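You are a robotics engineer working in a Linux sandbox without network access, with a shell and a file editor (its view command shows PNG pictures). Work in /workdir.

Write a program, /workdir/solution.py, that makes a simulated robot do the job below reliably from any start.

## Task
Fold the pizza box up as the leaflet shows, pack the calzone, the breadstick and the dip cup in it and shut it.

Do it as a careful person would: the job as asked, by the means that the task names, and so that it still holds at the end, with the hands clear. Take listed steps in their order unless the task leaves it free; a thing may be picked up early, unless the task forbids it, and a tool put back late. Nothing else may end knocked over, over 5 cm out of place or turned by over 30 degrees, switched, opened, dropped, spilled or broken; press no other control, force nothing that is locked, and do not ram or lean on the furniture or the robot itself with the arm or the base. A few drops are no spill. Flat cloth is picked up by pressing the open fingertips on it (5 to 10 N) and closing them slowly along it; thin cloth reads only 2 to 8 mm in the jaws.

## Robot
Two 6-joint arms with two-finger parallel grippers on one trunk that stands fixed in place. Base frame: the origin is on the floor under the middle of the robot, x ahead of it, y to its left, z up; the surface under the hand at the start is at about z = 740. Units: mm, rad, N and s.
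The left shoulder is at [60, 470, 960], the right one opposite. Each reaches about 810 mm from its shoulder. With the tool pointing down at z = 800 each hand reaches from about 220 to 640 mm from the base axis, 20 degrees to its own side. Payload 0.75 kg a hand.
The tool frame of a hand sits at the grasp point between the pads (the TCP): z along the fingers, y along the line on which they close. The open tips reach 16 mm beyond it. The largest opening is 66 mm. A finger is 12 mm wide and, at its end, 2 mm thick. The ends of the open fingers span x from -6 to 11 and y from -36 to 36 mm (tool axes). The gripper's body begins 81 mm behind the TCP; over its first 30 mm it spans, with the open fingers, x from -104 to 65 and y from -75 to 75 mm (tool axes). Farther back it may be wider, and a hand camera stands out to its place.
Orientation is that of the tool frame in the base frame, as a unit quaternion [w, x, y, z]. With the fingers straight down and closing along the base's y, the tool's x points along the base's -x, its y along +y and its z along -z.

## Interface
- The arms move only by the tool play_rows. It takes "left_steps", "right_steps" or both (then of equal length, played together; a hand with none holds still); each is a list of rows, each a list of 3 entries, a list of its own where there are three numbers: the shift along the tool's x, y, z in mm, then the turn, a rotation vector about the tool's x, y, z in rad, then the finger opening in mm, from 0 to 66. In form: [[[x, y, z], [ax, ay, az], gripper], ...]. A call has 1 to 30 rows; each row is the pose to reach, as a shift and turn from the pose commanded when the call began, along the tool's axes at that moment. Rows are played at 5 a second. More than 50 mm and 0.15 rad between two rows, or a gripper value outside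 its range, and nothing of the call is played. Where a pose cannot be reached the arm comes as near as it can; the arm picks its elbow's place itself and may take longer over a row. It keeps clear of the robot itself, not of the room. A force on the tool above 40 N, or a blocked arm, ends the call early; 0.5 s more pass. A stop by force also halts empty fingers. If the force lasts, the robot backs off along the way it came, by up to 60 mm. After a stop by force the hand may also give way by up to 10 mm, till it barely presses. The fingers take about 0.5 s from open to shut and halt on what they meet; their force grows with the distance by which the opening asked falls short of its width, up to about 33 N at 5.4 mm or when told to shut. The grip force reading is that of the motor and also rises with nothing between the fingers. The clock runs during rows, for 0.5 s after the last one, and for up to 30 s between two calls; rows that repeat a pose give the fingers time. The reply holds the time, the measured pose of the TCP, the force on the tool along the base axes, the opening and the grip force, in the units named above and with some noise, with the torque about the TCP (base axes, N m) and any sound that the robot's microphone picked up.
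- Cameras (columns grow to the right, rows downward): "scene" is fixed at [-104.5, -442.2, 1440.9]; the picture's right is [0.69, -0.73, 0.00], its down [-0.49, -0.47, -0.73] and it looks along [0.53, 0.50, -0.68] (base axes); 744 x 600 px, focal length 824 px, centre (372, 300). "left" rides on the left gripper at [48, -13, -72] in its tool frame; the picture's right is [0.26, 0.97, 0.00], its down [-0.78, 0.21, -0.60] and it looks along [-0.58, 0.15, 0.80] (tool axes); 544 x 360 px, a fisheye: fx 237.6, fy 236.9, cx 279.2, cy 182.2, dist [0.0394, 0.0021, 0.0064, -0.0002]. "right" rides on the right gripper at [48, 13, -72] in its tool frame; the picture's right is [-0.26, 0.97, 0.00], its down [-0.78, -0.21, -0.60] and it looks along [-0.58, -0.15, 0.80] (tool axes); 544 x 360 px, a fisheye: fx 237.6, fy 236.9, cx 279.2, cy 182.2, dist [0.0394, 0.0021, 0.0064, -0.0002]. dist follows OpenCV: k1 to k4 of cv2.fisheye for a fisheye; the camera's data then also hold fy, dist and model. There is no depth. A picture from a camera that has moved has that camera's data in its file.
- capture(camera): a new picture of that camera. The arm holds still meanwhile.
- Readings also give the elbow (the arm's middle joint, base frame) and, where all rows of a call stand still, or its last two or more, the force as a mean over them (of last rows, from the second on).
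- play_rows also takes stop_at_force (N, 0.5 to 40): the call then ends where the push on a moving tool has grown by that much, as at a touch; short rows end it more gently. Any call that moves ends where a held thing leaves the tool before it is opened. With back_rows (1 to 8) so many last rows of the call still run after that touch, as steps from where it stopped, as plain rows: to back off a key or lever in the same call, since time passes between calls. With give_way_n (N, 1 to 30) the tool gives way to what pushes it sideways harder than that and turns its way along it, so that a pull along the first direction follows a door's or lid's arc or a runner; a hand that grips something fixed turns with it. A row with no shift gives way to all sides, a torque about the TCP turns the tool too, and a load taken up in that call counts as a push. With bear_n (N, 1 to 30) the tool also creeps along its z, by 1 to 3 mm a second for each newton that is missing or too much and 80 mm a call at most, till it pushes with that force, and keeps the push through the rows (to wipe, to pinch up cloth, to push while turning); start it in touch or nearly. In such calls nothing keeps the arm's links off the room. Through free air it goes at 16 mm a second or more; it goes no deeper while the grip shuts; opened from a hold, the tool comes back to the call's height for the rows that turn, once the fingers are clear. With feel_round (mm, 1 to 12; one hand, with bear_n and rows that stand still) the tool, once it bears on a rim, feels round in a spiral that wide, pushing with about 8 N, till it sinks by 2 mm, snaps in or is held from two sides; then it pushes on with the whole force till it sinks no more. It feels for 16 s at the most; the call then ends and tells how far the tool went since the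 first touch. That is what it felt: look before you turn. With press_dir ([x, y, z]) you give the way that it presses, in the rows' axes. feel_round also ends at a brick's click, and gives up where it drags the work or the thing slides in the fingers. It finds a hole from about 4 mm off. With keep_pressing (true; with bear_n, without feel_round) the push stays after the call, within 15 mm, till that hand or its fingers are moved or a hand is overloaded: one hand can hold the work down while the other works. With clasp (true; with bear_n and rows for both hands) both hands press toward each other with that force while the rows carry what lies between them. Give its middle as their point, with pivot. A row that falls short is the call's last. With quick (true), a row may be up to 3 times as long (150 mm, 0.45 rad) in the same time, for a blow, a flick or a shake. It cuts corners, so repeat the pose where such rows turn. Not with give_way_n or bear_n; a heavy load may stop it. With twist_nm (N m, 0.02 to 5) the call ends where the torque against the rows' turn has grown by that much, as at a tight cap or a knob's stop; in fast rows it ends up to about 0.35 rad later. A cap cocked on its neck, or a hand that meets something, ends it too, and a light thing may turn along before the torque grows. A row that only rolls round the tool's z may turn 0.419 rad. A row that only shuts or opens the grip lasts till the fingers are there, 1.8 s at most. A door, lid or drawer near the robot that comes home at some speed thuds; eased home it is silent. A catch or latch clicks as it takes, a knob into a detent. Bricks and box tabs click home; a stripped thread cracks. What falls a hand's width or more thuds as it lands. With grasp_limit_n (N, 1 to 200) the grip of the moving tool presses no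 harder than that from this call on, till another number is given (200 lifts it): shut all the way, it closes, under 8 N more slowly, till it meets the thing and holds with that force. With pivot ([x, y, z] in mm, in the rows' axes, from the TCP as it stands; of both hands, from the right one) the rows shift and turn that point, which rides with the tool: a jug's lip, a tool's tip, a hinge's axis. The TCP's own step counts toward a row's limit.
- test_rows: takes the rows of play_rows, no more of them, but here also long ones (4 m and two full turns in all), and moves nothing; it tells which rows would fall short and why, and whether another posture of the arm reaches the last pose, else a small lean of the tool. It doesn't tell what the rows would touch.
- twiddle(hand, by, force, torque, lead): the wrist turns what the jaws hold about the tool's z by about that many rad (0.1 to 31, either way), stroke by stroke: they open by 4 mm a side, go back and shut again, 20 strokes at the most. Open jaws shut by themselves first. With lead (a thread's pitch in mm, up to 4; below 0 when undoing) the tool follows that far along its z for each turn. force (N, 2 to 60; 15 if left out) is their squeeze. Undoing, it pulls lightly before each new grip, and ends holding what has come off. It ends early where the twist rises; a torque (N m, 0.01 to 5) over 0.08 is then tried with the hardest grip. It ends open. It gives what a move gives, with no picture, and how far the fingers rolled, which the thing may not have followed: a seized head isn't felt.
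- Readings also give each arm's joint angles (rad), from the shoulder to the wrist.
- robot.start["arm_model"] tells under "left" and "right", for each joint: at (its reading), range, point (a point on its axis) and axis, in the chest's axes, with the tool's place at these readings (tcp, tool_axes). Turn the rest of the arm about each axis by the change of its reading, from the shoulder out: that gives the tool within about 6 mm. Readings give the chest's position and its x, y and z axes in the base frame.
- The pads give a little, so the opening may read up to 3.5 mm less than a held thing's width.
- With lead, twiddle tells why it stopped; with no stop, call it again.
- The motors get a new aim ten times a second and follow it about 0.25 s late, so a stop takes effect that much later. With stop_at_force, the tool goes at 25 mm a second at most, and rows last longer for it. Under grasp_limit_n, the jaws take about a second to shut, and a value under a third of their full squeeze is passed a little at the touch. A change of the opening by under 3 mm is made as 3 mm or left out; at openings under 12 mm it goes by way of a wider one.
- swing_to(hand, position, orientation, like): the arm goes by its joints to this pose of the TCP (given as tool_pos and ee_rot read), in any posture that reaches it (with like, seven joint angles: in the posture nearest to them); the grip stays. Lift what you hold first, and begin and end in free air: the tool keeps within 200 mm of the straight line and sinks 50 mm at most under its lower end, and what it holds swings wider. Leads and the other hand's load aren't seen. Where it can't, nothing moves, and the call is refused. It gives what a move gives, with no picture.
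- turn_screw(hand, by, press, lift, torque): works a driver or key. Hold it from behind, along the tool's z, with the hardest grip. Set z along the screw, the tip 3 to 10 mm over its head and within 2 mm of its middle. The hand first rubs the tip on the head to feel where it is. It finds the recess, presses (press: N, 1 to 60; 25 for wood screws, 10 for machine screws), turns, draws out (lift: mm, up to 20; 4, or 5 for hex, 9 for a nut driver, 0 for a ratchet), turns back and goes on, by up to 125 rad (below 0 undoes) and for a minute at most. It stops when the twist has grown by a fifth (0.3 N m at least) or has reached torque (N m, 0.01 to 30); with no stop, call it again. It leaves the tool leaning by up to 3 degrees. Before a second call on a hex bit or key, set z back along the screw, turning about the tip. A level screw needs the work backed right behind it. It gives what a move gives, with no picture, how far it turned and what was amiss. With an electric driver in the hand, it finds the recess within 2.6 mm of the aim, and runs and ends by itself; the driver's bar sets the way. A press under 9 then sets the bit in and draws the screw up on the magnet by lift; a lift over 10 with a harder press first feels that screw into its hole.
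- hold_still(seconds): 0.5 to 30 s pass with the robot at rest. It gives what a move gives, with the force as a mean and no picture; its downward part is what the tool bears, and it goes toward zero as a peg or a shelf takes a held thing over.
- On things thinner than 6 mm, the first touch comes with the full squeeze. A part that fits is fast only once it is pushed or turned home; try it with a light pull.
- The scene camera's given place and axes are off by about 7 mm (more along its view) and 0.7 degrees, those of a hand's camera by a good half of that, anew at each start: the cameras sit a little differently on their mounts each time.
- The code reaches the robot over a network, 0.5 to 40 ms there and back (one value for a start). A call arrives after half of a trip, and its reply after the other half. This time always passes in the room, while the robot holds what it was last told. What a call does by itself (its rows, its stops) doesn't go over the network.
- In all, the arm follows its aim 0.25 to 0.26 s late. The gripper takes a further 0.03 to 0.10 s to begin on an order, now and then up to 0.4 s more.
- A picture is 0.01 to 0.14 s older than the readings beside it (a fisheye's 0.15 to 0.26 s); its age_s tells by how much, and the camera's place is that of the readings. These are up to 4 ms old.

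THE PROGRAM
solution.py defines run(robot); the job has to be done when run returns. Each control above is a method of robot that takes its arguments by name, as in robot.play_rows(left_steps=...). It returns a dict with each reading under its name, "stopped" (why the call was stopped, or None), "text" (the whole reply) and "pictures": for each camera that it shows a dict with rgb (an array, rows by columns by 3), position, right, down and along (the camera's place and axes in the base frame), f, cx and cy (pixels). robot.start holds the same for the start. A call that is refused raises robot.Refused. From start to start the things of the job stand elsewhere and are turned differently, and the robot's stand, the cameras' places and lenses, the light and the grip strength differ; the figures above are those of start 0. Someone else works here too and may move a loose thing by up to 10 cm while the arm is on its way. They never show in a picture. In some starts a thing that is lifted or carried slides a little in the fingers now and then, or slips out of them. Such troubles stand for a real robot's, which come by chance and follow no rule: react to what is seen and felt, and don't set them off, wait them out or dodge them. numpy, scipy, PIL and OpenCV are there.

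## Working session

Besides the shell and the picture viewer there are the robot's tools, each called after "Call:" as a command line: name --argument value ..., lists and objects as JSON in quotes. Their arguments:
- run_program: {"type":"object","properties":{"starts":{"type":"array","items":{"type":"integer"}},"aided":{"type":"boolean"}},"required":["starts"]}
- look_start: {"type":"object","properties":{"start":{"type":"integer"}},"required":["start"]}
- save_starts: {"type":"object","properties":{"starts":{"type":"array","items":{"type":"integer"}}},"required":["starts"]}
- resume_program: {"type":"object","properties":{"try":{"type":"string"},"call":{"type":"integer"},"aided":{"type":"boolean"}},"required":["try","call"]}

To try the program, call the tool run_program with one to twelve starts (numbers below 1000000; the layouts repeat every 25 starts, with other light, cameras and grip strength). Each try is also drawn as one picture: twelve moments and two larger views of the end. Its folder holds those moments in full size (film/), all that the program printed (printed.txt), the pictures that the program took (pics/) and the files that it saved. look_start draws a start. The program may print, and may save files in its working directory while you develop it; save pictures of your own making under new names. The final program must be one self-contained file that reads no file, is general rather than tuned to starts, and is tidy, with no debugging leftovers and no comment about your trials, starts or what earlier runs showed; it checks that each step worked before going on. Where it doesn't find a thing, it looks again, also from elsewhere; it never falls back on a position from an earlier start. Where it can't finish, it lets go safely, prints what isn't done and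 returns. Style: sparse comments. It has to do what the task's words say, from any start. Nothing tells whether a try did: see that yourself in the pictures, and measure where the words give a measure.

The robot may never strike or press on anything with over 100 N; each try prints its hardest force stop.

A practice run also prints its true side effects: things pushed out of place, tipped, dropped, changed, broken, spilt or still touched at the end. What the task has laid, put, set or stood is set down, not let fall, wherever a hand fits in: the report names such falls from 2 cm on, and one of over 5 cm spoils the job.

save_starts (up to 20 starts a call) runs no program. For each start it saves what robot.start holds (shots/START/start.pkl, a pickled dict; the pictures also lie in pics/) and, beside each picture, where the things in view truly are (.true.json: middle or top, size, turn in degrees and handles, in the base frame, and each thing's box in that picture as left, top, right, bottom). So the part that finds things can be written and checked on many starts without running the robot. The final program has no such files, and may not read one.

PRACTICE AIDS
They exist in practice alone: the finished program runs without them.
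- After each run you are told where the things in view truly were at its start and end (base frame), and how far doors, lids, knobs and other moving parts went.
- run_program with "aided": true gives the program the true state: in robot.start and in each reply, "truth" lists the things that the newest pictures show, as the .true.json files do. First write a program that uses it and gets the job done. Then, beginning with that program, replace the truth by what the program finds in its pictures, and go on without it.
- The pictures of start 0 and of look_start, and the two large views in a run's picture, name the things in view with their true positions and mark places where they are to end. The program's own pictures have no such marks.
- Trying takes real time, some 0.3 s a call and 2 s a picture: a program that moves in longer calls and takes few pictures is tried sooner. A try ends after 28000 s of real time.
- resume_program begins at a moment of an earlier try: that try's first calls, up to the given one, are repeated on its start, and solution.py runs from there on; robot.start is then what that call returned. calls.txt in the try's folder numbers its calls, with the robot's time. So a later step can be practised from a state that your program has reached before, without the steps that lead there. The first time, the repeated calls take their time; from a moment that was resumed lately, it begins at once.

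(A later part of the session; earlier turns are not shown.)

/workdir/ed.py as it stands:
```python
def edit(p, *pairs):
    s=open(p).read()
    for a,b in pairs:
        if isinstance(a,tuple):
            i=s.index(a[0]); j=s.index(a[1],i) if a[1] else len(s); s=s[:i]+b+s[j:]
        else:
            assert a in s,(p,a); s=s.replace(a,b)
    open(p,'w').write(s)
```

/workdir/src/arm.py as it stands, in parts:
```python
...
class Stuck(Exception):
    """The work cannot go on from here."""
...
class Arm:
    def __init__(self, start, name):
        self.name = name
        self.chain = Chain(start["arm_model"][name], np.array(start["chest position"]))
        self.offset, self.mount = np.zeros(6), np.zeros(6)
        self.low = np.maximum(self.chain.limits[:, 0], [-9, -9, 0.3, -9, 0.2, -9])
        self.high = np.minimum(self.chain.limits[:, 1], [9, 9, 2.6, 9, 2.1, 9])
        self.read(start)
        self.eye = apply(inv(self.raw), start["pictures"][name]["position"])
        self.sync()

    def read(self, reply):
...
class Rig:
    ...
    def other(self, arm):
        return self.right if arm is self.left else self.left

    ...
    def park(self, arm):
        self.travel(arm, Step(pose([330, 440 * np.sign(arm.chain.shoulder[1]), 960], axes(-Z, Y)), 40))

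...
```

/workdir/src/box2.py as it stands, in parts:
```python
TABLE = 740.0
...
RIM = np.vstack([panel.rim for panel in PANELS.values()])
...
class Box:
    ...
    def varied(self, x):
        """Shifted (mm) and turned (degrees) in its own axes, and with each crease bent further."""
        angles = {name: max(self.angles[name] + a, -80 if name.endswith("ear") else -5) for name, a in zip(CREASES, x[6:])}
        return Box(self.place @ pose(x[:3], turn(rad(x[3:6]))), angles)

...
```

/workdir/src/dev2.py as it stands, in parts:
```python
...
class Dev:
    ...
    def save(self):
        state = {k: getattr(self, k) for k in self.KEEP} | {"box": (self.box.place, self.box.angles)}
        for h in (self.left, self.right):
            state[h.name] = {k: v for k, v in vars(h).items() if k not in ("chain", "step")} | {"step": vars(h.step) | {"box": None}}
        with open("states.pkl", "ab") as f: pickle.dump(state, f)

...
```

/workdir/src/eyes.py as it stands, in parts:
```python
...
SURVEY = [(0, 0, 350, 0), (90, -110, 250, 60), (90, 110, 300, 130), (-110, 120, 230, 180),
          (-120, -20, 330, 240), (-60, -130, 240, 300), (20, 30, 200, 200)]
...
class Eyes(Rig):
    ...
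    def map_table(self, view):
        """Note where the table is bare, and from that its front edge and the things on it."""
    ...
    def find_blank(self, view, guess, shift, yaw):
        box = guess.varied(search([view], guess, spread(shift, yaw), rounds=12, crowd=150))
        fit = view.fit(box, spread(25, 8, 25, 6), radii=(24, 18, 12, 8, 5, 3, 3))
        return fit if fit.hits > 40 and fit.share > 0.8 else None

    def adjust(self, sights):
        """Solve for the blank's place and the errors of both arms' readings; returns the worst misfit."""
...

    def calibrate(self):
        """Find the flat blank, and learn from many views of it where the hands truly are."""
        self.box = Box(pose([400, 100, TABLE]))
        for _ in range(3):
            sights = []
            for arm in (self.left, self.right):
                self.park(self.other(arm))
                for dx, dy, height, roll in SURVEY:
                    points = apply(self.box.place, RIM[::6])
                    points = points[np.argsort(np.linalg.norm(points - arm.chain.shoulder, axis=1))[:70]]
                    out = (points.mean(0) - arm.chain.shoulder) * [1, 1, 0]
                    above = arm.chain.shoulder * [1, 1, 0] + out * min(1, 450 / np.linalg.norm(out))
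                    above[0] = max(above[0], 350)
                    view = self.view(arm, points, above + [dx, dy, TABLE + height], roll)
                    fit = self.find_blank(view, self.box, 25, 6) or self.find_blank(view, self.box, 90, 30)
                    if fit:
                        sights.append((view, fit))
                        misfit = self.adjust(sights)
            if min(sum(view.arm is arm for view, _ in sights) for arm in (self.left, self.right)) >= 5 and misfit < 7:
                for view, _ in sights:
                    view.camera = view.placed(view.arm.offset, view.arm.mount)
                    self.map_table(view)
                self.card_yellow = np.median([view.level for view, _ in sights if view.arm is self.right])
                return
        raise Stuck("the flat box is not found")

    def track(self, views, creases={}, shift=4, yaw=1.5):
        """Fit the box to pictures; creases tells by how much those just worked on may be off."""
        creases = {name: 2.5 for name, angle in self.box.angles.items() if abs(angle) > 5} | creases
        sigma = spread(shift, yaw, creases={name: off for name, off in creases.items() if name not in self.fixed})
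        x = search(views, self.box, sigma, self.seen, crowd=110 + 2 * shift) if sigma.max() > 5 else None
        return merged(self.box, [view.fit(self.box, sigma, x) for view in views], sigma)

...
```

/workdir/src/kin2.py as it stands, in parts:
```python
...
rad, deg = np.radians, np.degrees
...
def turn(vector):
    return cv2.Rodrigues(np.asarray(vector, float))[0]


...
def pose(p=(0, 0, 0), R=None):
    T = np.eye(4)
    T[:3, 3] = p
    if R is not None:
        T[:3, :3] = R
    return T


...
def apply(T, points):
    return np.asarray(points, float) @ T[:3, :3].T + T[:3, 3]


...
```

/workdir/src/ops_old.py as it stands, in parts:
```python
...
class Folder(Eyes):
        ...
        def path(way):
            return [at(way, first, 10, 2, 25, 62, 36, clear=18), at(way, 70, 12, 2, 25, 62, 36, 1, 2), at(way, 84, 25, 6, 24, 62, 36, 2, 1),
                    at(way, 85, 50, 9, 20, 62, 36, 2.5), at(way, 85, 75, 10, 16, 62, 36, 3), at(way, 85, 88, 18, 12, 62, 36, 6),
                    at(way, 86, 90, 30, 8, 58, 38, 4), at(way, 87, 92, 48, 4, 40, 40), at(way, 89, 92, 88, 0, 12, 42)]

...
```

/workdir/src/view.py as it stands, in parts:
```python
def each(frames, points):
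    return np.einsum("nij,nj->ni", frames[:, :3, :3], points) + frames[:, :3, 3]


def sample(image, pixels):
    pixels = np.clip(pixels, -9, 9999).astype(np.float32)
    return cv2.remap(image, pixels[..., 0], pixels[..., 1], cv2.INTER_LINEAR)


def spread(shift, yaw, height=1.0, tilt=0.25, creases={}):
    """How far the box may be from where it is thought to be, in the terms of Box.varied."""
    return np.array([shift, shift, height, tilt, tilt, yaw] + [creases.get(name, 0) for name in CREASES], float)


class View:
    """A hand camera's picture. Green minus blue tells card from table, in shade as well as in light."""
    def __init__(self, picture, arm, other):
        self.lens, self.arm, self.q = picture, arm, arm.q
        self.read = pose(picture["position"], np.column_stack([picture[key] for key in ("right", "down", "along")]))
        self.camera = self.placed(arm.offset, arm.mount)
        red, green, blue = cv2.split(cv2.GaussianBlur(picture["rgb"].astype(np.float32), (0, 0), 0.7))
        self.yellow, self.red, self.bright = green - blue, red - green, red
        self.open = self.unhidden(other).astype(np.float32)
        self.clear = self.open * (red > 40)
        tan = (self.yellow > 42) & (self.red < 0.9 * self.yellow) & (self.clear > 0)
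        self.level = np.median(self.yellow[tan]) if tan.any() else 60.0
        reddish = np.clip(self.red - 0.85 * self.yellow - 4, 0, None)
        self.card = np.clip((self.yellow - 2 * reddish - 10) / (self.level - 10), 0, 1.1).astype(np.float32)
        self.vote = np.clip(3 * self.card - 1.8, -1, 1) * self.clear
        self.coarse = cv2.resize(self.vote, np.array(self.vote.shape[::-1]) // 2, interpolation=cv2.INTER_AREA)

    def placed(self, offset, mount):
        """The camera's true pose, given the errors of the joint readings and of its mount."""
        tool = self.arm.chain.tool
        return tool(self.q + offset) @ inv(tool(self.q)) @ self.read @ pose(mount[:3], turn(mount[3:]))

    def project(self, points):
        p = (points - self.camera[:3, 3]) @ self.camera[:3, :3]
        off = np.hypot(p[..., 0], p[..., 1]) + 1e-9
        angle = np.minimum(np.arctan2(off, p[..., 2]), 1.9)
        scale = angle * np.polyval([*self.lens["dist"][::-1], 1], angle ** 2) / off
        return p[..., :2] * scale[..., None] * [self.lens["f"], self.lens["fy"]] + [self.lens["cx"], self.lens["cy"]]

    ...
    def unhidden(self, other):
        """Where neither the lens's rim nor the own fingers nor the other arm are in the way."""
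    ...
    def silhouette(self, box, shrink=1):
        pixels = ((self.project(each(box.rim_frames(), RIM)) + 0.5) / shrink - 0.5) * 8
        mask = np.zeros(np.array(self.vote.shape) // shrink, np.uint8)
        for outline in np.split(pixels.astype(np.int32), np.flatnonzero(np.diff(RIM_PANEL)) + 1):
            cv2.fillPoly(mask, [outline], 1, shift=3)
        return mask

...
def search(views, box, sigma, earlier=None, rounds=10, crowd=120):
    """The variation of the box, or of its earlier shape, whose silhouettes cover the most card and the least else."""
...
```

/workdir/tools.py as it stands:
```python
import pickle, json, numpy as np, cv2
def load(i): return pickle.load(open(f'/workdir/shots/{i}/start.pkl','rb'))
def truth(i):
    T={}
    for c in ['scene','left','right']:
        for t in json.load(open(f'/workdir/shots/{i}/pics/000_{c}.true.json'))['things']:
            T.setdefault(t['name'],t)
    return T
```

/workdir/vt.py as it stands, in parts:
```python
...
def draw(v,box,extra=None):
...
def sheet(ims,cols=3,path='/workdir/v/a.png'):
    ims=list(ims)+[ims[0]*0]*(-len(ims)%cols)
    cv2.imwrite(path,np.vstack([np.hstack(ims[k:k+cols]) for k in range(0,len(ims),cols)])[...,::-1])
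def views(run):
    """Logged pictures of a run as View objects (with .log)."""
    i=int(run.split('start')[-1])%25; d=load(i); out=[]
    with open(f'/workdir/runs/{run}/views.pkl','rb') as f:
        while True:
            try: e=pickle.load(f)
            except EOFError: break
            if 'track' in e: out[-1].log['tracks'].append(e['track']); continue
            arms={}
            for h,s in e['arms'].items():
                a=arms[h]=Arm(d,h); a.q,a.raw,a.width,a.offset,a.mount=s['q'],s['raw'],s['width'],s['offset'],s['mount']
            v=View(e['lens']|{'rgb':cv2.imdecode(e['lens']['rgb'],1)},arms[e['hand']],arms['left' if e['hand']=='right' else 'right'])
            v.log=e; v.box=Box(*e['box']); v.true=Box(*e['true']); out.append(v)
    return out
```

```bash
cd /workdir && cat > a_.py <<'E'
from vt import *
import sys
for run in ('081_start10','081_start13'):
    vs=views(run)[:14]
    ims=[]
    for v in vs:
        guess=v.box
        res=[]
        for sh,yw in ((25,6),(90,30)):
            box=guess.varied(search([v],guess,spread(sh,yw),rounds=12,crowd=150))
            fit=v.fit(box,spread(25,8,25,6),radii=(24,18,12,8,5,3,3))
            res.append(fit)
        f=max(res,key=lambda f:f.share)
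        print(run,v.log['hand'],[(f.hits,f.shown) for f in res],round(v.level),v.camera[:3,3].round())
        ims.append(cv2.resize(draw(v,f.box,f"{v.log['hand']} {f.hits}/{f.shown}"),None,fx=.7,fy=.7))
    sheet(ims,4,f'/workdir/v/{run}.png')
E
python3 a_.py
```

```text
081_start10 left [(np.int64(32), np.int64(85)), (np.int64(79), np.int64(79))] 58 [ 376.  255. 1090.]
081_start10 left [(np.int64(71), np.int64(75)), (np.int64(71), np.int64(75))] 53 [399. 214. 987.]
081_start10 left [(np.int64(72), np.int64(74)), (np.int64(72), np.int64(74))] 59 [ 433.  389. 1042.]
081_start10 left [(np.int64(27), np.int64(27)), (np.int64(27), np.int64(27))] 50 [287. 338. 973.]
081_start10 left [(np.int64(19), np.int64(32)), (np.int64(10), np.int64(23))] 51 [ 223.  273. 1069.]
081_start10 left [(np.int64(36), np.int64(40)), (np.int64(36), np.int64(40))] 53 [293. 165. 980.]
081_start10 left [(np.int64(26), np.int64(27)), (np.int64(26), np.int64(27))] 53 [360. 316. 942.]
081_start10 right [(np.int64(106), np.int64(106)), (np.int64(106), np.int64(106))] 59 [ 349.  -67. 1090.]
081_start10 right [(np.int64(109), np.int64(113)), (np.int64(109), np.int64(113))] 53 [ 442. -175.  987.]
081_start10 right [(np.int64(83), np.int64(88)), (np.int64(83), np.int64(88))] 52 [ 435.   43. 1031.]
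081_start10 right [(np.int64(84), np.int64(94)), (np.int64(84), np.int64(94))] 54 [240.  54. 962.]
081_start10 right [(np.int64(101), np.int64(110)), (np.int64(101), np.int64(110))] 54 [ 230.  -79. 1062.]
081_start10 right [(np.int64(124), np.int64(141)), (np.int64(124), np.int64(141))] 53 [ 292. -186.  979.]
081_start10 right [(np.int64(83), np.int64(87)), (np.int64(83), np.int64(87))] 54 [366. -31. 931.]
081_start13 left [(np.int64(73), np.int64(73)), (np.int64(73), np.int64(73))] 52 [ 376.  255. 1092.]
081_start13 left [(np.int64(98), np.int64(98)), (np.int64(98), np.int64(98))] 49 [402. 177. 990.]
081_start13 left [(np.int64(112), np.int64(112)), (np.int64(112), np.int64(112))] 50 [ 448.  269. 1043.]
081_start13 left [(np.int64(91), np.int64(91)), (np.int64(91), np.int64(91))] 50 [301. 262. 974.]
081_start13 left [(np.int64(97), np.int64(97)), (np.int64(97), np.int64(97))] 52 [ 248.  144. 1071.]
081_start13 left [(np.int64(83), np.int64(83)), (np.int64(83), np.int64(83))] 55 [310.  37. 980.]
081_start13 left [(np.int64(62), np.int64(62)), (np.int64(62), np.int64(62))] 50 [386. 193. 939.]
081_start13 right [(np.int64(0), np.int64(0)), (np.int64(0), np.int64(0))] 76 [ 351. -108. 1091.]
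081_start13 right [(np.int64(0), np.int64(70)), (np.int64(0), np.int64(0))] 78 [ 442. -220.  990.]
081_start13 right [(np.int64(68), np.int64(70)), (np.int64(68), np.int64(70))] 48 [ 440.   -0. 1040.]
081_start13 right [(np.int64(0), np.int64(65)), (np.int64(0), np.int64(0))] 77 [239.   9. 969.]
081_start13 right [(np.int64(41), np.int64(134)), (np.int64(39), np.int64(134))] 65 [ 230. -130. 1072.]
081_start13 right [(np.int64(0), np.int64(109)), (np.int64(0), np.int64(6))] 66 [ 291. -241.  984.]
081_start13 right [(np.int64(83), np.int64(87)), (np.int64(83), np.int64(87))] 54 [371. -80. 940.]
```

View /workdir/v/081_start10.png

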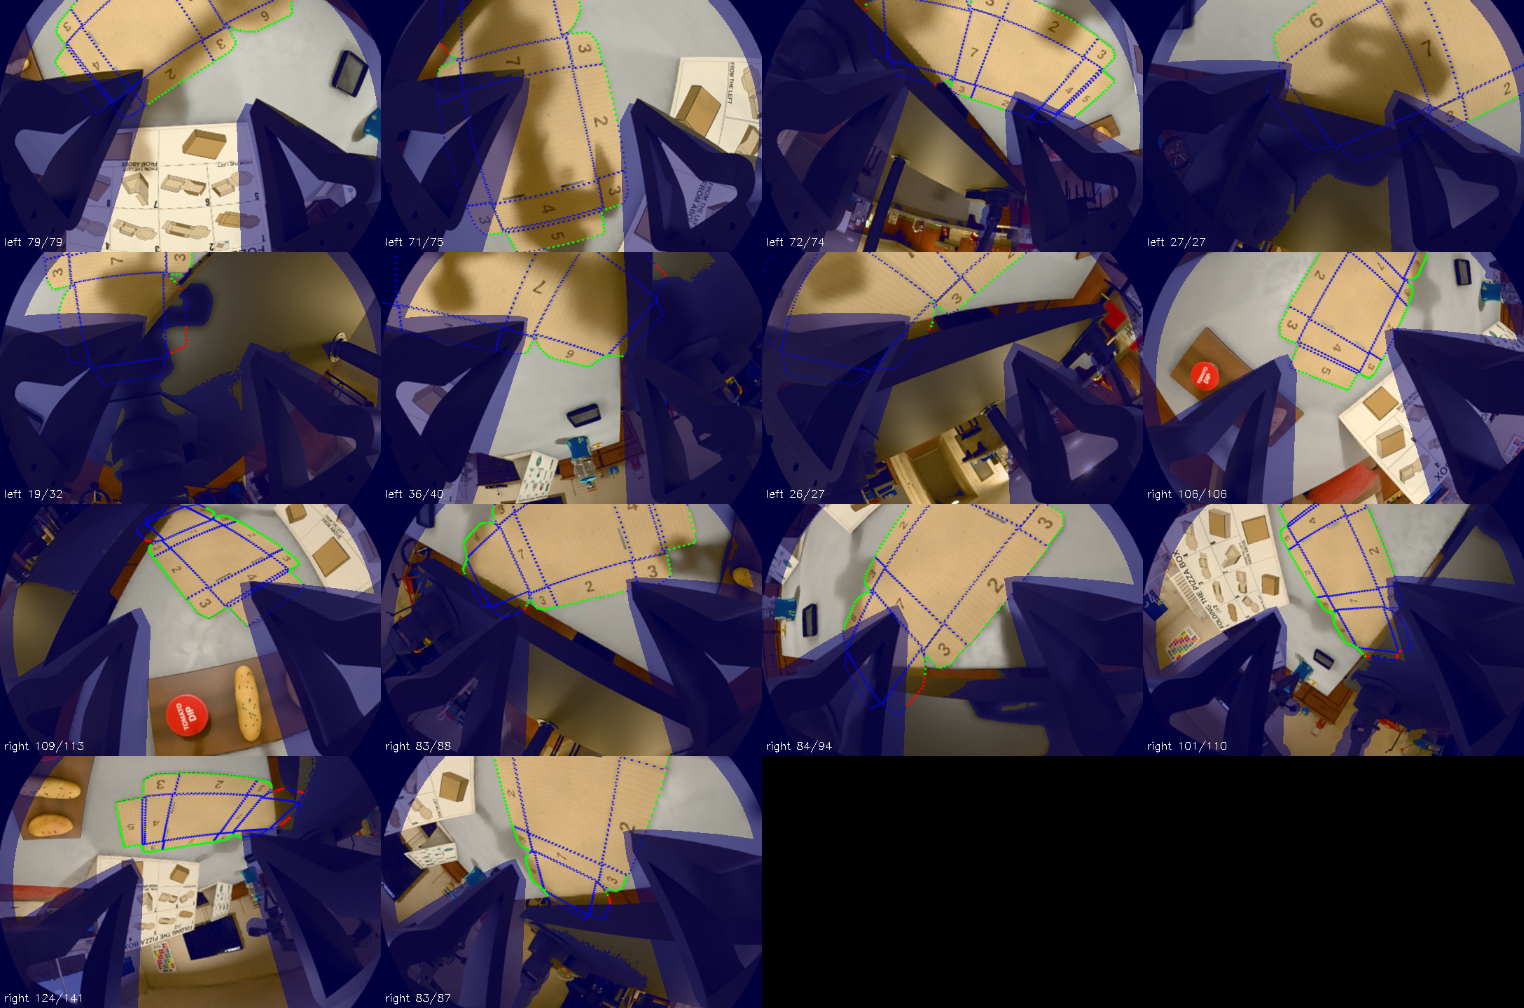

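View /workdir/v/081_start13.png

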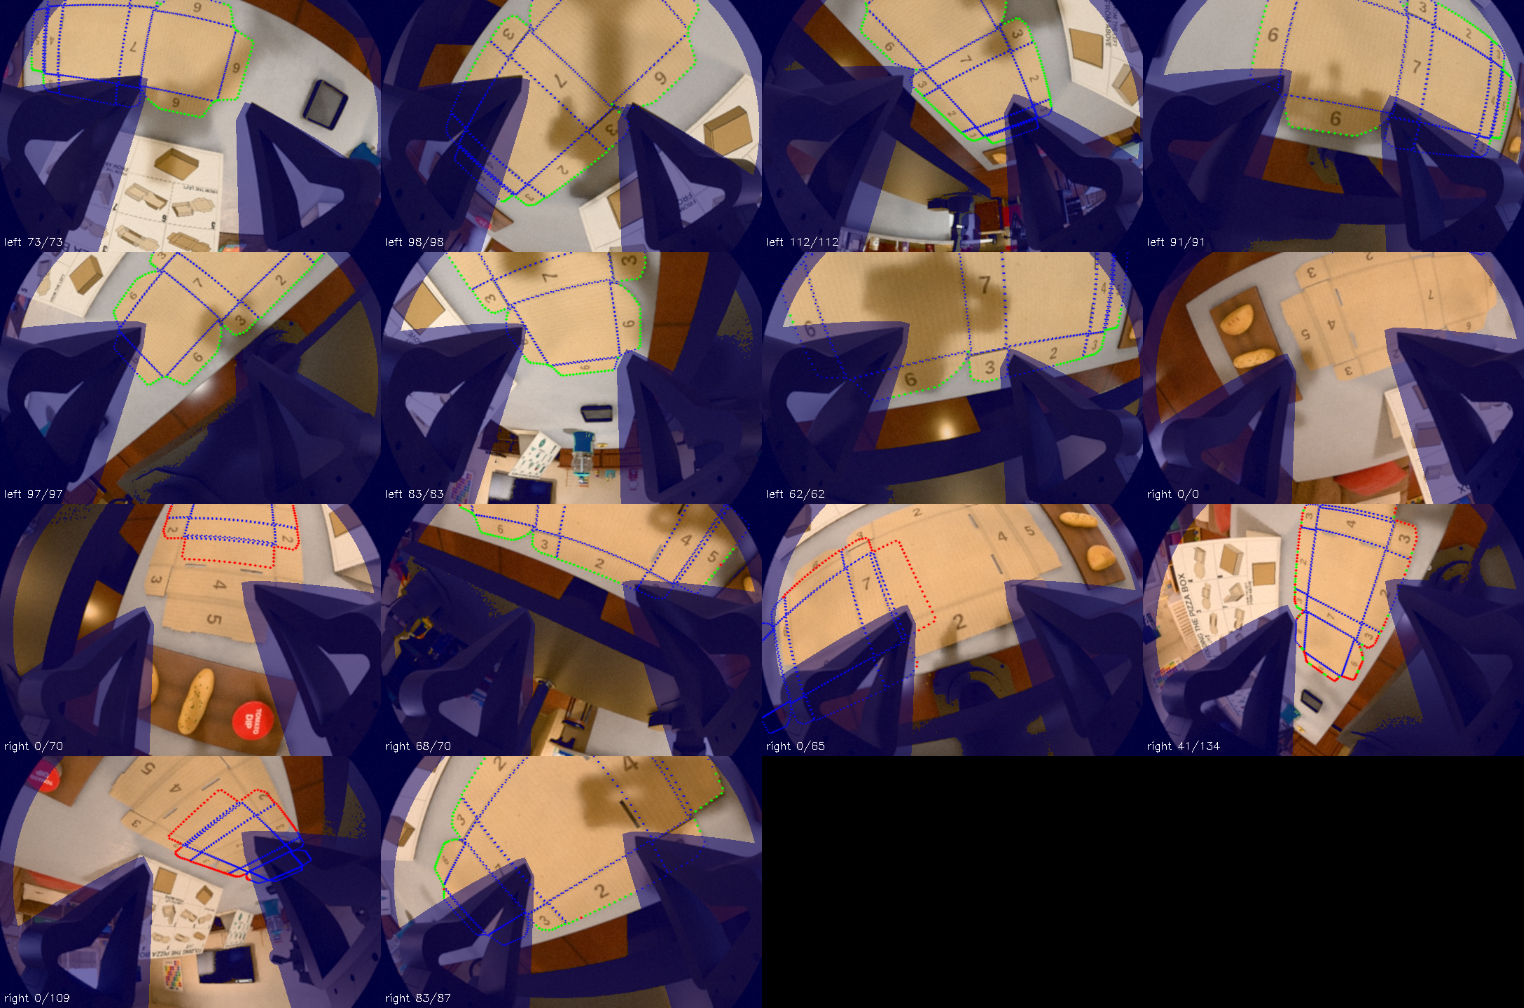

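Call:
save_starts --starts '[100,101,102,103,104,105,106,107,108,109,110,111,112,113,114,115,116,117,118,119]'

```text
shots/100: start.pkl, pics/000_scene.true.json, pics/000_right.true.json, pics/000_left.true.json
shots/101: start.pkl, pics/000_scene.true.json, pics/000_right.true.json, pics/000_left.true.json
shots/102: start.pkl, pics/000_scene.true.json, pics/000_right.true.json, pics/000_left.true.json
shots/103: start.pkl, pics/000_scene.true.json, pics/000_right.true.json, pics/000_left.true.json
shots/104: start.pkl, pics/000_scene.true.json, pics/000_right.true.json, pics/000_left.true.json
shots/105: start.pkl, pics/000_scene.true.json, pics/000_right.true.json, pics/000_left.true.json
shots/106: start.pkl, pics/000_scene.true.json, pics/000_right.true.json, pics/000_left.true.json
shots/107: start.pkl, pics/000_scene.true.json, pics/000_right.true.json, pics/000_left.true.json
shots/108: start.pkl, pics/000_scene.true.json, pics/000_right.true.json, pics/000_left.true.json
shots/109: start.pkl, pics/000_scene.true.json, pics/000_right.true.json, pics/000_left.true.json
shots/110: start.pkl, pics/000_scene.true.json, pics/000_right.true.json, pics/000_left.true.json
shots/111: start.pkl, pics/000_scene.true.json, pics/000_right.true.json, pics/000_left.true.json
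shots/112: start.pkl, pics/000_scene.true.json, pics/000_right.true.json, pics/000_left.true.json
shots/113: start.pkl, pics/000_scene.true.json, pics/000_right.true.json, pics/000_left.true.json
shots/114: start.pkl, pics/000_scene.true.json, pics/000_right.true.json, pics/000_left.true.json
shots/115: start.pkl, pics/000_scene.true.json, pics/000_right.true.json, pics/000_left.true.json
shots/116: start.pkl, pics/000_scene.true.json, pics/000_right.true.json, pics/000_left.true.json
shots/117: start.pkl, pics/000_scene.true.json, pics/000_right.true.json, pics/000_left.true.json
shots/118: start.pkl, pics/000_scene.true.json, pics/000_right.true.json, pics/000_left.true.json
shots/119: start.pkl, pics/000_scene.true.json, pics/000_right.true.json, pics/000_left.true.json
```

Call:
save_starts --starts '[120,121,122,123,124,125,126,127,128,129,130,131,132,133,134,135,136,137,138,139]'

```text
shots/120: start.pkl, pics/000_scene.true.json, pics/000_right.true.json, pics/000_left.true.json
shots/121: start.pkl, pics/000_scene.true.json, pics/000_right.true.json, pics/000_left.true.json
shots/122: start.pkl, pics/000_scene.true.json, pics/000_right.true.json, pics/000_left.true.json
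shots/123: start.pkl, pics/000_scene.true.json, pics/000_right.true.json, pics/000_left.true.json
shots/124: start.pkl, pics/000_scene.true.json, pics/000_right.true.json, pics/000_left.true.json
shots/125: start.pkl, pics/000_scene.true.json, pics/000_right.true.json, pics/000_left.true.json
shots/126: start.pkl, pics/000_scene.true.json, pics/000_right.true.json, pics/000_left.true.json
shots/127: start.pkl, pics/000_scene.true.json, pics/000_right.true.json, pics/000_left.true.json
shots/128: start.pkl, pics/000_scene.true.json, pics/000_right.true.json, pics/000_left.true.json
shots/129: start.pkl, pics/000_scene.true.json, pics/000_right.true.json, pics/000_left.true.json
shots/130: start.pkl, pics/000_scene.true.json, pics/000_right.true.json, pics/000_left.true.json
shots/131: start.pkl, pics/000_scene.true.json, pics/000_right.true.json, pics/000_left.true.json
shots/132: start.pkl, pics/000_scene.true.json, pics/000_right.true.json, pics/000_left.true.json
shots/133: start.pkl, pics/000_scene.true.json, pics/000_right.true.json, pics/000_left.true.json
shots/134: start.pkl, pics/000_scene.true.json, pics/000_right.true.json, pics/000_left.true.json
shots/135: start.pkl, pics/000_scene.true.json, pics/000_right.true.json, pics/000_left.true.json
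shots/136: start.pkl, pics/000_scene.true.json, pics/000_right.true.json, pics/000_left.true.json
shots/137: start.pkl, pics/000_scene.true.json, pics/000_right.true.json, pics/000_left.true.json
shots/138: start.pkl, pics/000_scene.true.json, pics/000_right.true.json, pics/000_left.true.json
shots/139: start.pkl, pics/000_scene.true.json, pics/000_right.true.json, pics/000_left.true.json
```

```bash
cd /workdir && cat tools.py | head -40; ls shots/0 shots/0/pics; cat food_t.py
```

```text
import pickle, json, numpy as np, cv2
def load(i): return pickle.load(open(f'/workdir/shots/{i}/start.pkl','rb'))
def truth(i):
    T={}
    for c in ['scene','left','right']:
        for t in json.load(open(f'/workdir/shots/{i}/pics/000_{c}.true.json'))['things']:
            T.setdefault(t['name'],t)
    return T
shots/0:
pics
start.pkl

shots/0/pics:
000_left.json
000_left.png
000_left.true.json
000_right.json
000_right.png
000_right.true.json
000_scene.json
000_scene.png
000_scene.true.json
import sys
from vt import *
exec(open("/workdir/src/eyes.py").read())
import pickle
def test(run, pics=False):
    st=pickle.load(open(f'runs/{run}/states.pkl','rb'))
    e=Eyes.__new__(Eyes); e.card_yellow=st['card_yellow']; print(run,'card_yellow',e.card_yellow)
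    for v in views(run):
        if not v.log['where'].startswith(('seek_food','put_in')): continue
        e.box=v.box; T=v.log['T']
        f=e.find_food(v)
        print(v.log['call'],v.log['where'][:6],*[f"{n[:3]} d={(it.foot-[*T[n]['centre'][:2],T[n]['foot_top_z'][0]]).round().astype(int).tolist()} h={(it.heading-T[n]['yaw']+90)%180-90:.0f} m{it.misfit:.2f}" for n,it in f.items()])
for r in sys.argv[1:]: test(r)
```

```bash
cd /workdir && cat > col.py <<'E'
from vt import *
import os,sys
def startviews(i):
    d=load(i); arms={h:Arm(d,h) for h in ('left','right')}
    T=truth(i); b=T['pizza box']
    box=Box(pose([*b['centre'][:2],740],turn(Z*rad(b['yaw']))))
    return [View(d['pictures'][h],arms[h],arms['left' if h=='right' else 'right']) for h in arms],box,T
if __name__=='__main__':
  rows=[];ims=[]
  for i in sorted(map(int,os.listdir('shots'))):
    vs,box,T=startviews(i)
    for v in vs:
        rgb=cv2.GaussianBlur(v.lens['rgb'].astype(np.float32),(0,0),.7)
        sil=v.silhouette(box); inner=cv2.erode(sil,np.ones((41,41),np.uint8))*v.open>0
        outer=(1-cv2.dilate(sil,np.ones((41,41),np.uint8)))*v.open>0
        outer&=(v.yellow<30)&(v.red<30)&(v.bright>100)
        def lit(m):
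            p=rgb[m]
            if len(p)<100: return np.zeros(3)
            s=p[:,1]; p=p[(s>np.percentile(s,50))&(s<np.percentile(s,85))]
            return np.median(p,0)
        c,t=lit(inner),lit(outer)
        rows.append([i,v.arm.name=='right',*c,*t,v.level])
  r=np.array(rows); np.save('col.npy',r)
  for side in (0,1):
    a=r[(r[:,1]==side)&(r[:,2]>0)]
    print(side,len(a))
    for n,x in (('cardR',a[:,2]),('card G-B',a[:,3]-a[:,4]),('card R-G',a[:,2]-a[:,3]),('ratio',(a[:,2]-a[:,3])/(a[:,3]-a[:,4])),('tabR',a[:,5]),('tab G-B',a[:,6]-a[:,7]),('tab R-G',a[:,5]-a[:,6]),('level',a[:,8])):
        print(' ',n,np.percentile(x,[0,5,25,50,75,95,100]).round(2).tolist())
E
python3 col.py
python3 - <<'E'
import sys; sys.path.insert(0,'/workdir')
from tools import *
ims=[cv2.resize(load(i)['pictures'][h]['rgb'],None,fx=.35,fy=.35,interpolation=cv2.INTER_AREA) for i in range(100,132) for h in ('left','right')]
cv2.imwrite('/workdir/v/a.png',np.vstack([np.hstack(ims[k:k+8]) for k in range(0,64,8)])[...,::-1])
E
```

```text
0 65
  cardR [176.83, 189.56, 214.78, 225.86, 239.73, 254.31, 254.78]
  card G-B [41.9, 47.15, 50.94, 54.88, 58.7, 63.06, 73.41]
  card R-G [1.73, 34.95, 38.37, 42.05, 44.96, 51.28, 59.48]
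  ratio [0.02, 0.59, 0.72, 0.76, 0.83, 0.95, 1.0]
  tabR [147.48, 176.7, 194.54, 211.15, 233.95, 251.84, 254.5]
  tab G-B [5.37, 9.06, 13.46, 16.6, 20.61, 24.53, 26.3]
  tab R-G [-10.95, 1.93, 8.68, 11.87, 15.29, 20.4, 23.23]
  level [44.07, 47.5, 51.95, 54.65, 58.38, 62.04, 70.62]
1 63
  cardR [127.19, 158.01, 191.08, 225.88, 242.42, 254.42, 254.84]
  card G-B [38.7, 45.63, 51.33, 53.83, 59.22, 65.05, 71.09]
  card R-G [29.61, 33.69, 38.33, 42.26, 46.29, 51.6, 58.32]
  ratio [0.5, 0.62, 0.71, 0.78, 0.84, 0.97, 1.05]
  tabR [125.9, 137.44, 153.67, 164.24, 181.06, 202.52, 222.6]
  tab G-B [2.38, 3.83, 7.25, 9.13, 10.99, 15.23, 22.84]
  tab R-G [-0.67, 2.76, 5.52, 8.59, 10.61, 16.29, 24.55]
  level [46.12, 49.6, 53.32, 54.94, 59.25, 64.31, 69.93]
```

View /workdir/v/a.png

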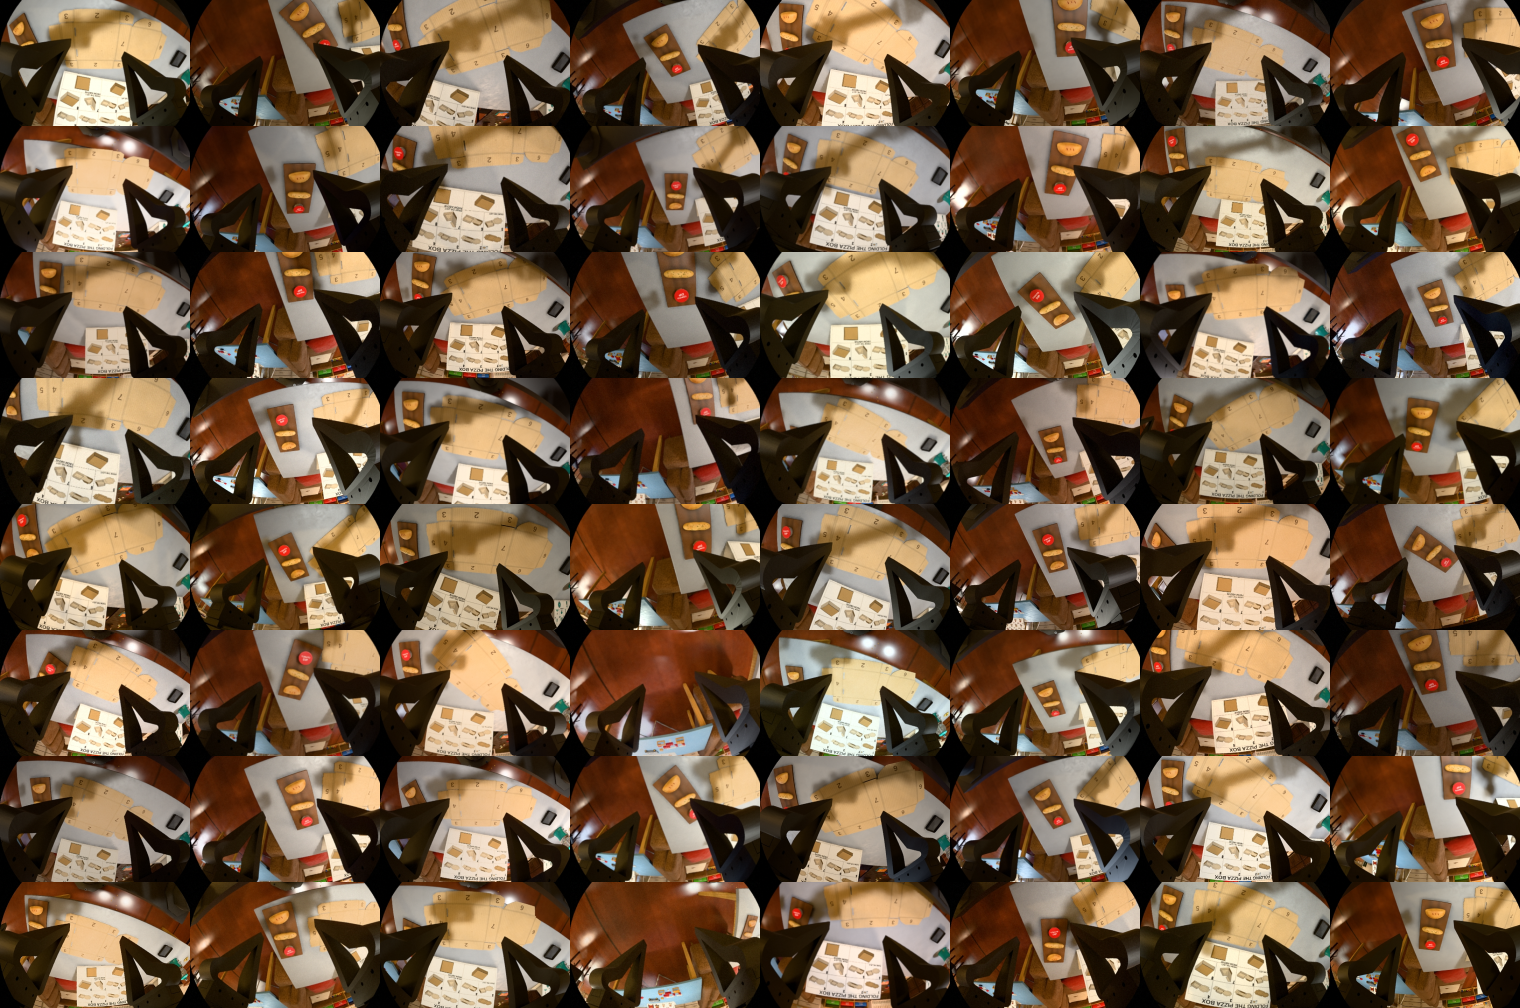

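```bash
cd /workdir && cat > col2.py <<'E'
from col import *
import glob
GROUND = np.insert(np.mgrid[140:800:8, -450:760:8].transpose(1, 2, 0), 2, TABLE, 2).astype(float)
def white(v):
    px=v.project(GROUND[20:52,40:-35]); rgb=sample(v.lens['rgb'].astype(np.float32),px)[sample(v.open,px)>.99]
    rgb=rgb[(rgb.min(1)>0.72*rgb.max(1))&(rgb.min(1)>60)]
    if len(rgb)<50: return None,len(rgb)
    return np.median(rgb[rgb[:,1]>=np.median(rgb[:,1])],0),len(rgb)
def cardcol(v,box):
    rgb=cv2.GaussianBlur(v.lens['rgb'].astype(np.float32),(0,0),.7)
    p=rgb[cv2.erode(v.silhouette(box),np.ones((41,41),np.uint8))*v.open>0]
    if len(p)<100: return None
    s=p[:,1]; return np.median(p[(s>np.percentile(s,50))&(s<np.percentile(s,85))],0)
import pickle
def firsts(run):
    i=int(run.split('start')[-1])%25; d=load(i); out={}
    with open(f'/workdir/runs/{run}/views.pkl','rb') as f:
        n=0
        while n<14:
            e=pickle.load(f)
            if 'track' in e: continue
            n+=1
            arms={}
            for h,s in e['arms'].items():
                a=arms[h]=Arm(d,h); a.q,a.raw,a.width,a.offset,a.mount=s['q'],s['raw'],s['width'],s['offset'],s['mount']
            v=View(e['lens']|{'rgb':cv2.imdecode(e['lens']['rgb'],1)},arms[e['hand']],arms['left' if e['hand']=='right' else 'right']); v.true=Box(*e['true'])
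            out.setdefault(e['hand'],[]).append(v)
    return out
if __name__=='__main__':
  R=[]
  for run in sorted(glob.glob('runs/08[01]_*')):
    run=run[5:]
    for h,vs in firsts(run).items():
        ws=[white(v) for v in vs]; w,n=ws[0]
        allw=np.array([a for a,_ in ws if a is not None])
        cs=np.array([c for c in (cardcol(v,v.true) for v in vs) if c is not None]); c=np.median(cs,0)
        cn=c/w*[175,166,157]; 
        R.append([*w,*c,*cn,n,*(allw/allw[:,1:2]).std(0)[::2]*100,allw[:,1].std()])
  R=np.array(R)
  for n,x in (('tabG',R[:,1]),('n',R[:,9]),('raw y',R[:,4]-R[:,5]),('raw ratio',(R[:,3]-R[:,4])/(R[:,4]-R[:,5])),('R',R[:,6]),('y',R[:,7]-R[:,8]),('ratio',(R[:,6]-R[:,7])/(R[:,7]-R[:,8])),('sdR',R[:,10]),('sdB',R[:,11]),('sdG',R[:,12])):
        print(' ',n,np.percentile(x,[0,5,25,50,75,95,100]).round(2).tolist())
E
python3 col2.py
```

```text
Traceback (most recent call last):
  File "/workdir/col2.py", line 33, in <module>
    for h,vs in firsts(run).items():
                ~~~~~~^^^^^
  File "/workdir/col2.py", line 20, in firsts
    e=pickle.load(f)
EOFError: Ran out of input
```

```bash
cd /workdir && python3 - <<'E'
s=open('col2.py').read().replace("            e=pickle.load(f)\n","            try: e=pickle.load(f)\n            except EOFError: break\n")
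open('col2.py','w').write(s)
E
python3 col2.py
```

```text
  tabG [133.31, 154.88, 166.69, 183.89, 194.4, 212.15, 240.52]
  n [208.0, 387.75, 452.0, 597.5, 744.25, 946.75, 977.0]
  raw y [45.41, 49.24, 52.58, 56.28, 58.9, 62.45, 68.29]
  raw ratio [0.32, 0.61, 0.69, 0.74, 0.82, 0.97, 1.05]
  R [165.24, 176.63, 196.98, 202.66, 216.17, 233.75, 244.26]
  y [39.38, 43.37, 48.99, 51.77, 55.79, 59.45, 60.72]
  ratio [0.32, 0.79, 0.8, 0.82, 0.83, 0.86, 0.94]
  sdR [0.1, 0.24, 0.36, 0.43, 0.6, 0.91, 1.61]
  sdB [0.13, 0.16, 0.33, 0.54, 0.74, 1.23, 1.41]
  sdG [1.48, 4.53, 6.66, 8.95, 12.16, 15.96, 19.24]
```

```bash
cd /workdir && python3 - <<'E'
from ed import edit
edit('src/view.py',
("""        red, green, blue = cv2.split(cv2.GaussianBlur(picture["rgb"].astype(np.float32), (0, 0), 0.7))
        self.yellow, self.red, self.bright = green - blue, red - green, red
        self.open = self.unhidden(other).astype(np.float32)
        self.clear = self.open * (red > 40)
        tan = (self.yellow > 42) & (self.red < 0.9 * self.yellow) & (self.clear > 0)
""","""        self.open = self.unhidden(other).astype(np.float32)
        rgb = cv2.GaussianBlur(picture["rgb"].astype(np.float32), (0, 0), 0.7)
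        if arm.balance is None:
            arm.balance = self.balance(rgb)
        red, green, blue = cv2.split(rgb if arm.balance is None else rgb * arm.balance)
        self.yellow, self.red, self.bright = green - blue, red - green, red
        self.clear = self.open * (red > 40)
        tan = (self.yellow > 38) & (self.red < 0.92 * self.yellow) & (self.clear > 0)
"""),
("""    def placed(self, offset, mount):""","""    def balance(self, rgb):
        \"\"\"The gains that take the camera's colour cast off the grey table.\"\"\"
        pixels = self.project(GROUND[20:52, 40:-35])
        grey = sample(rgb, pixels)[sample(self.open, pixels) > 0.99]
        grey = grey[(grey.min(1) > 0.72 * grey.max(1)) & (grey.min(1) > 60)]
        if len(grey) > 80:
            grey = np.median(grey[grey[:, 1] >= np.median(grey[:, 1])], 0)
            return np.float32([1.035, 1, 0.945] * (grey[1] / grey))

    def placed(self, offset, mount):"""),
("def each(frames, points):","""GROUND = np.insert(np.mgrid[140:800:8, -450:760:8].transpose(1, 2, 0), 2, TABLE, 2).astype(float)


def each(frames, points):"""))
edit('src/arm.py',("        self.offset, self.mount = np.zeros(6), np.zeros(6)\n","        self.offset, self.mount, self.balance = np.zeros(6), np.zeros(6), None\n"))
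edit('src/eyes.py',
("""GROUND = np.insert(np.mgrid[140:800:8, -450:760:8].transpose(1, 2, 0), 2, TABLE, 2).astype(float)\n""",""),
(("    def calibrate(self):","    def track(self"),'''    def survey(self, arm, sights):
        """Add one hand's pictures of the flat blank to the sights; tells whether they are enough and agree."""
        self.park(self.other(arm))
        before, misfit = len(sights), 0
        for spin in (0, 100):
            for dx, dy, height, roll in SURVEY:
                points = apply(self.box.place, RIM[::6])
                points = points[points[:, 0] > 280]
                points = points[np.argsort(np.linalg.norm(points - arm.chain.shoulder, axis=1))[:70]]
                out = (points.mean(0) - arm.chain.shoulder) * [1, 1, 0]
                above = arm.chain.shoulder * [1, 1, 0] + out * min(1, 450 / np.linalg.norm(out))
                above[0] = max(above[0], 350)
                view = self.view(arm, points, above + [dx, dy, TABLE + height], roll + spin)
                fit = self.find_blank(view, self.box, 25, 6) or self.find_blank(view, self.box, 90, 30)
                if fit:
                    sights.append((view, fit))
                    misfit = self.adjust(sights)
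                if len(sights) - before == len(SURVEY) or misfit > 7:
                    return misfit <= 7
        return len(sights) - before >= 4

    def calibrate(self):
        """Find the flat blank, and learn from many views of it where the hands truly are."""
        self.box = Box(pose([400, 100, TABLE]))
        for _ in range(5):
            sights = []
            if self.survey(self.left, sights) and self.survey(self.right, sights):
                for view, _ in sights:
                    view.camera = view.placed(view.arm.offset, view.arm.mount)
                    self.map_table(view)
                self.card_yellow = np.median([view.level for view, _ in sights if view.arm is self.right])
                return
        raise Stuck("the flat box is not found")

'''))
s=open('vt.py').read()
s=s.replace("d=load(i); out=[]","d=load(i); out=[]; bal={}").replace("s['offset'],s['mount']\n","s['offset'],s['mount']; a.balance=bal.get(h)\n").replace("            v.log=e;","            bal[e['hand']]=v.arm.balance; v.log=e;")
open('vt.py','w').write(s)
E
sed -n '/def survey/,/def track/p' src/eyes.py | tail -8; python3 a_.py | grep right; python3 food_t.py 081_start1 081_start2 081_start5 081_start7 081_start11 081_start24 081_start16 080_start4 080_start14 080_start15 080_start22| cut -c1-150 | head -150 | awk '{n++; print}' | head -120
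```

```text
                for view, _ in sights:
                    view.camera = view.placed(view.arm.offset, view.arm.mount)
                    self.map_table(view)
                self.card_yellow = np.median([view.level for view, _ in sights if view.arm is self.right])
                return
        raise Stuck("the flat box is not found")

    def track(self, views, creases={}, shift=4, yaw=1.5):
081_start1 card_yellow 51.343395Traceback (most recent call last):
  File "/workdir/a_.py", line 4, in <module>
    vs=views(run)[:14]
       ~~~~~^^^^^
  File "/workdir/vt.py", line 29, in views
    v=View(e['lens']|{'rgb':cv2.imdecode(e['lens']['rgb'],1)},arms[e['hand']],arms['left' if e['hand']=='right' else 'right'])
  File "<string>", line 25, in __init__
  File "<string>", line 71, in unhidden
AttributeError: 'View' object has no attribute 'bright'
Traceback (most recent call last):
  File "/workdir/food_t.py", line 13, in <module>
    for r in sys.argv[1:]: test(r)
                           ~~~~^^^
  File "/workdir/food_t.py", line 8, in test
    for v in views(run):
             ~~~~~^^^^^
  File "/workdir/vt.py", line 29, in views
    v=View(e['lens']|{'rgb':cv2.imdecode(e['lens']['rgb'],1)},arms[e['hand']],arms['left' if e['hand']=='right' else 'right'])
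  File "<string>", line 25, in __init__
  File "<string>", line 71, in unhidden
AttributeError: 'View' object has no attribute 'bright'
```

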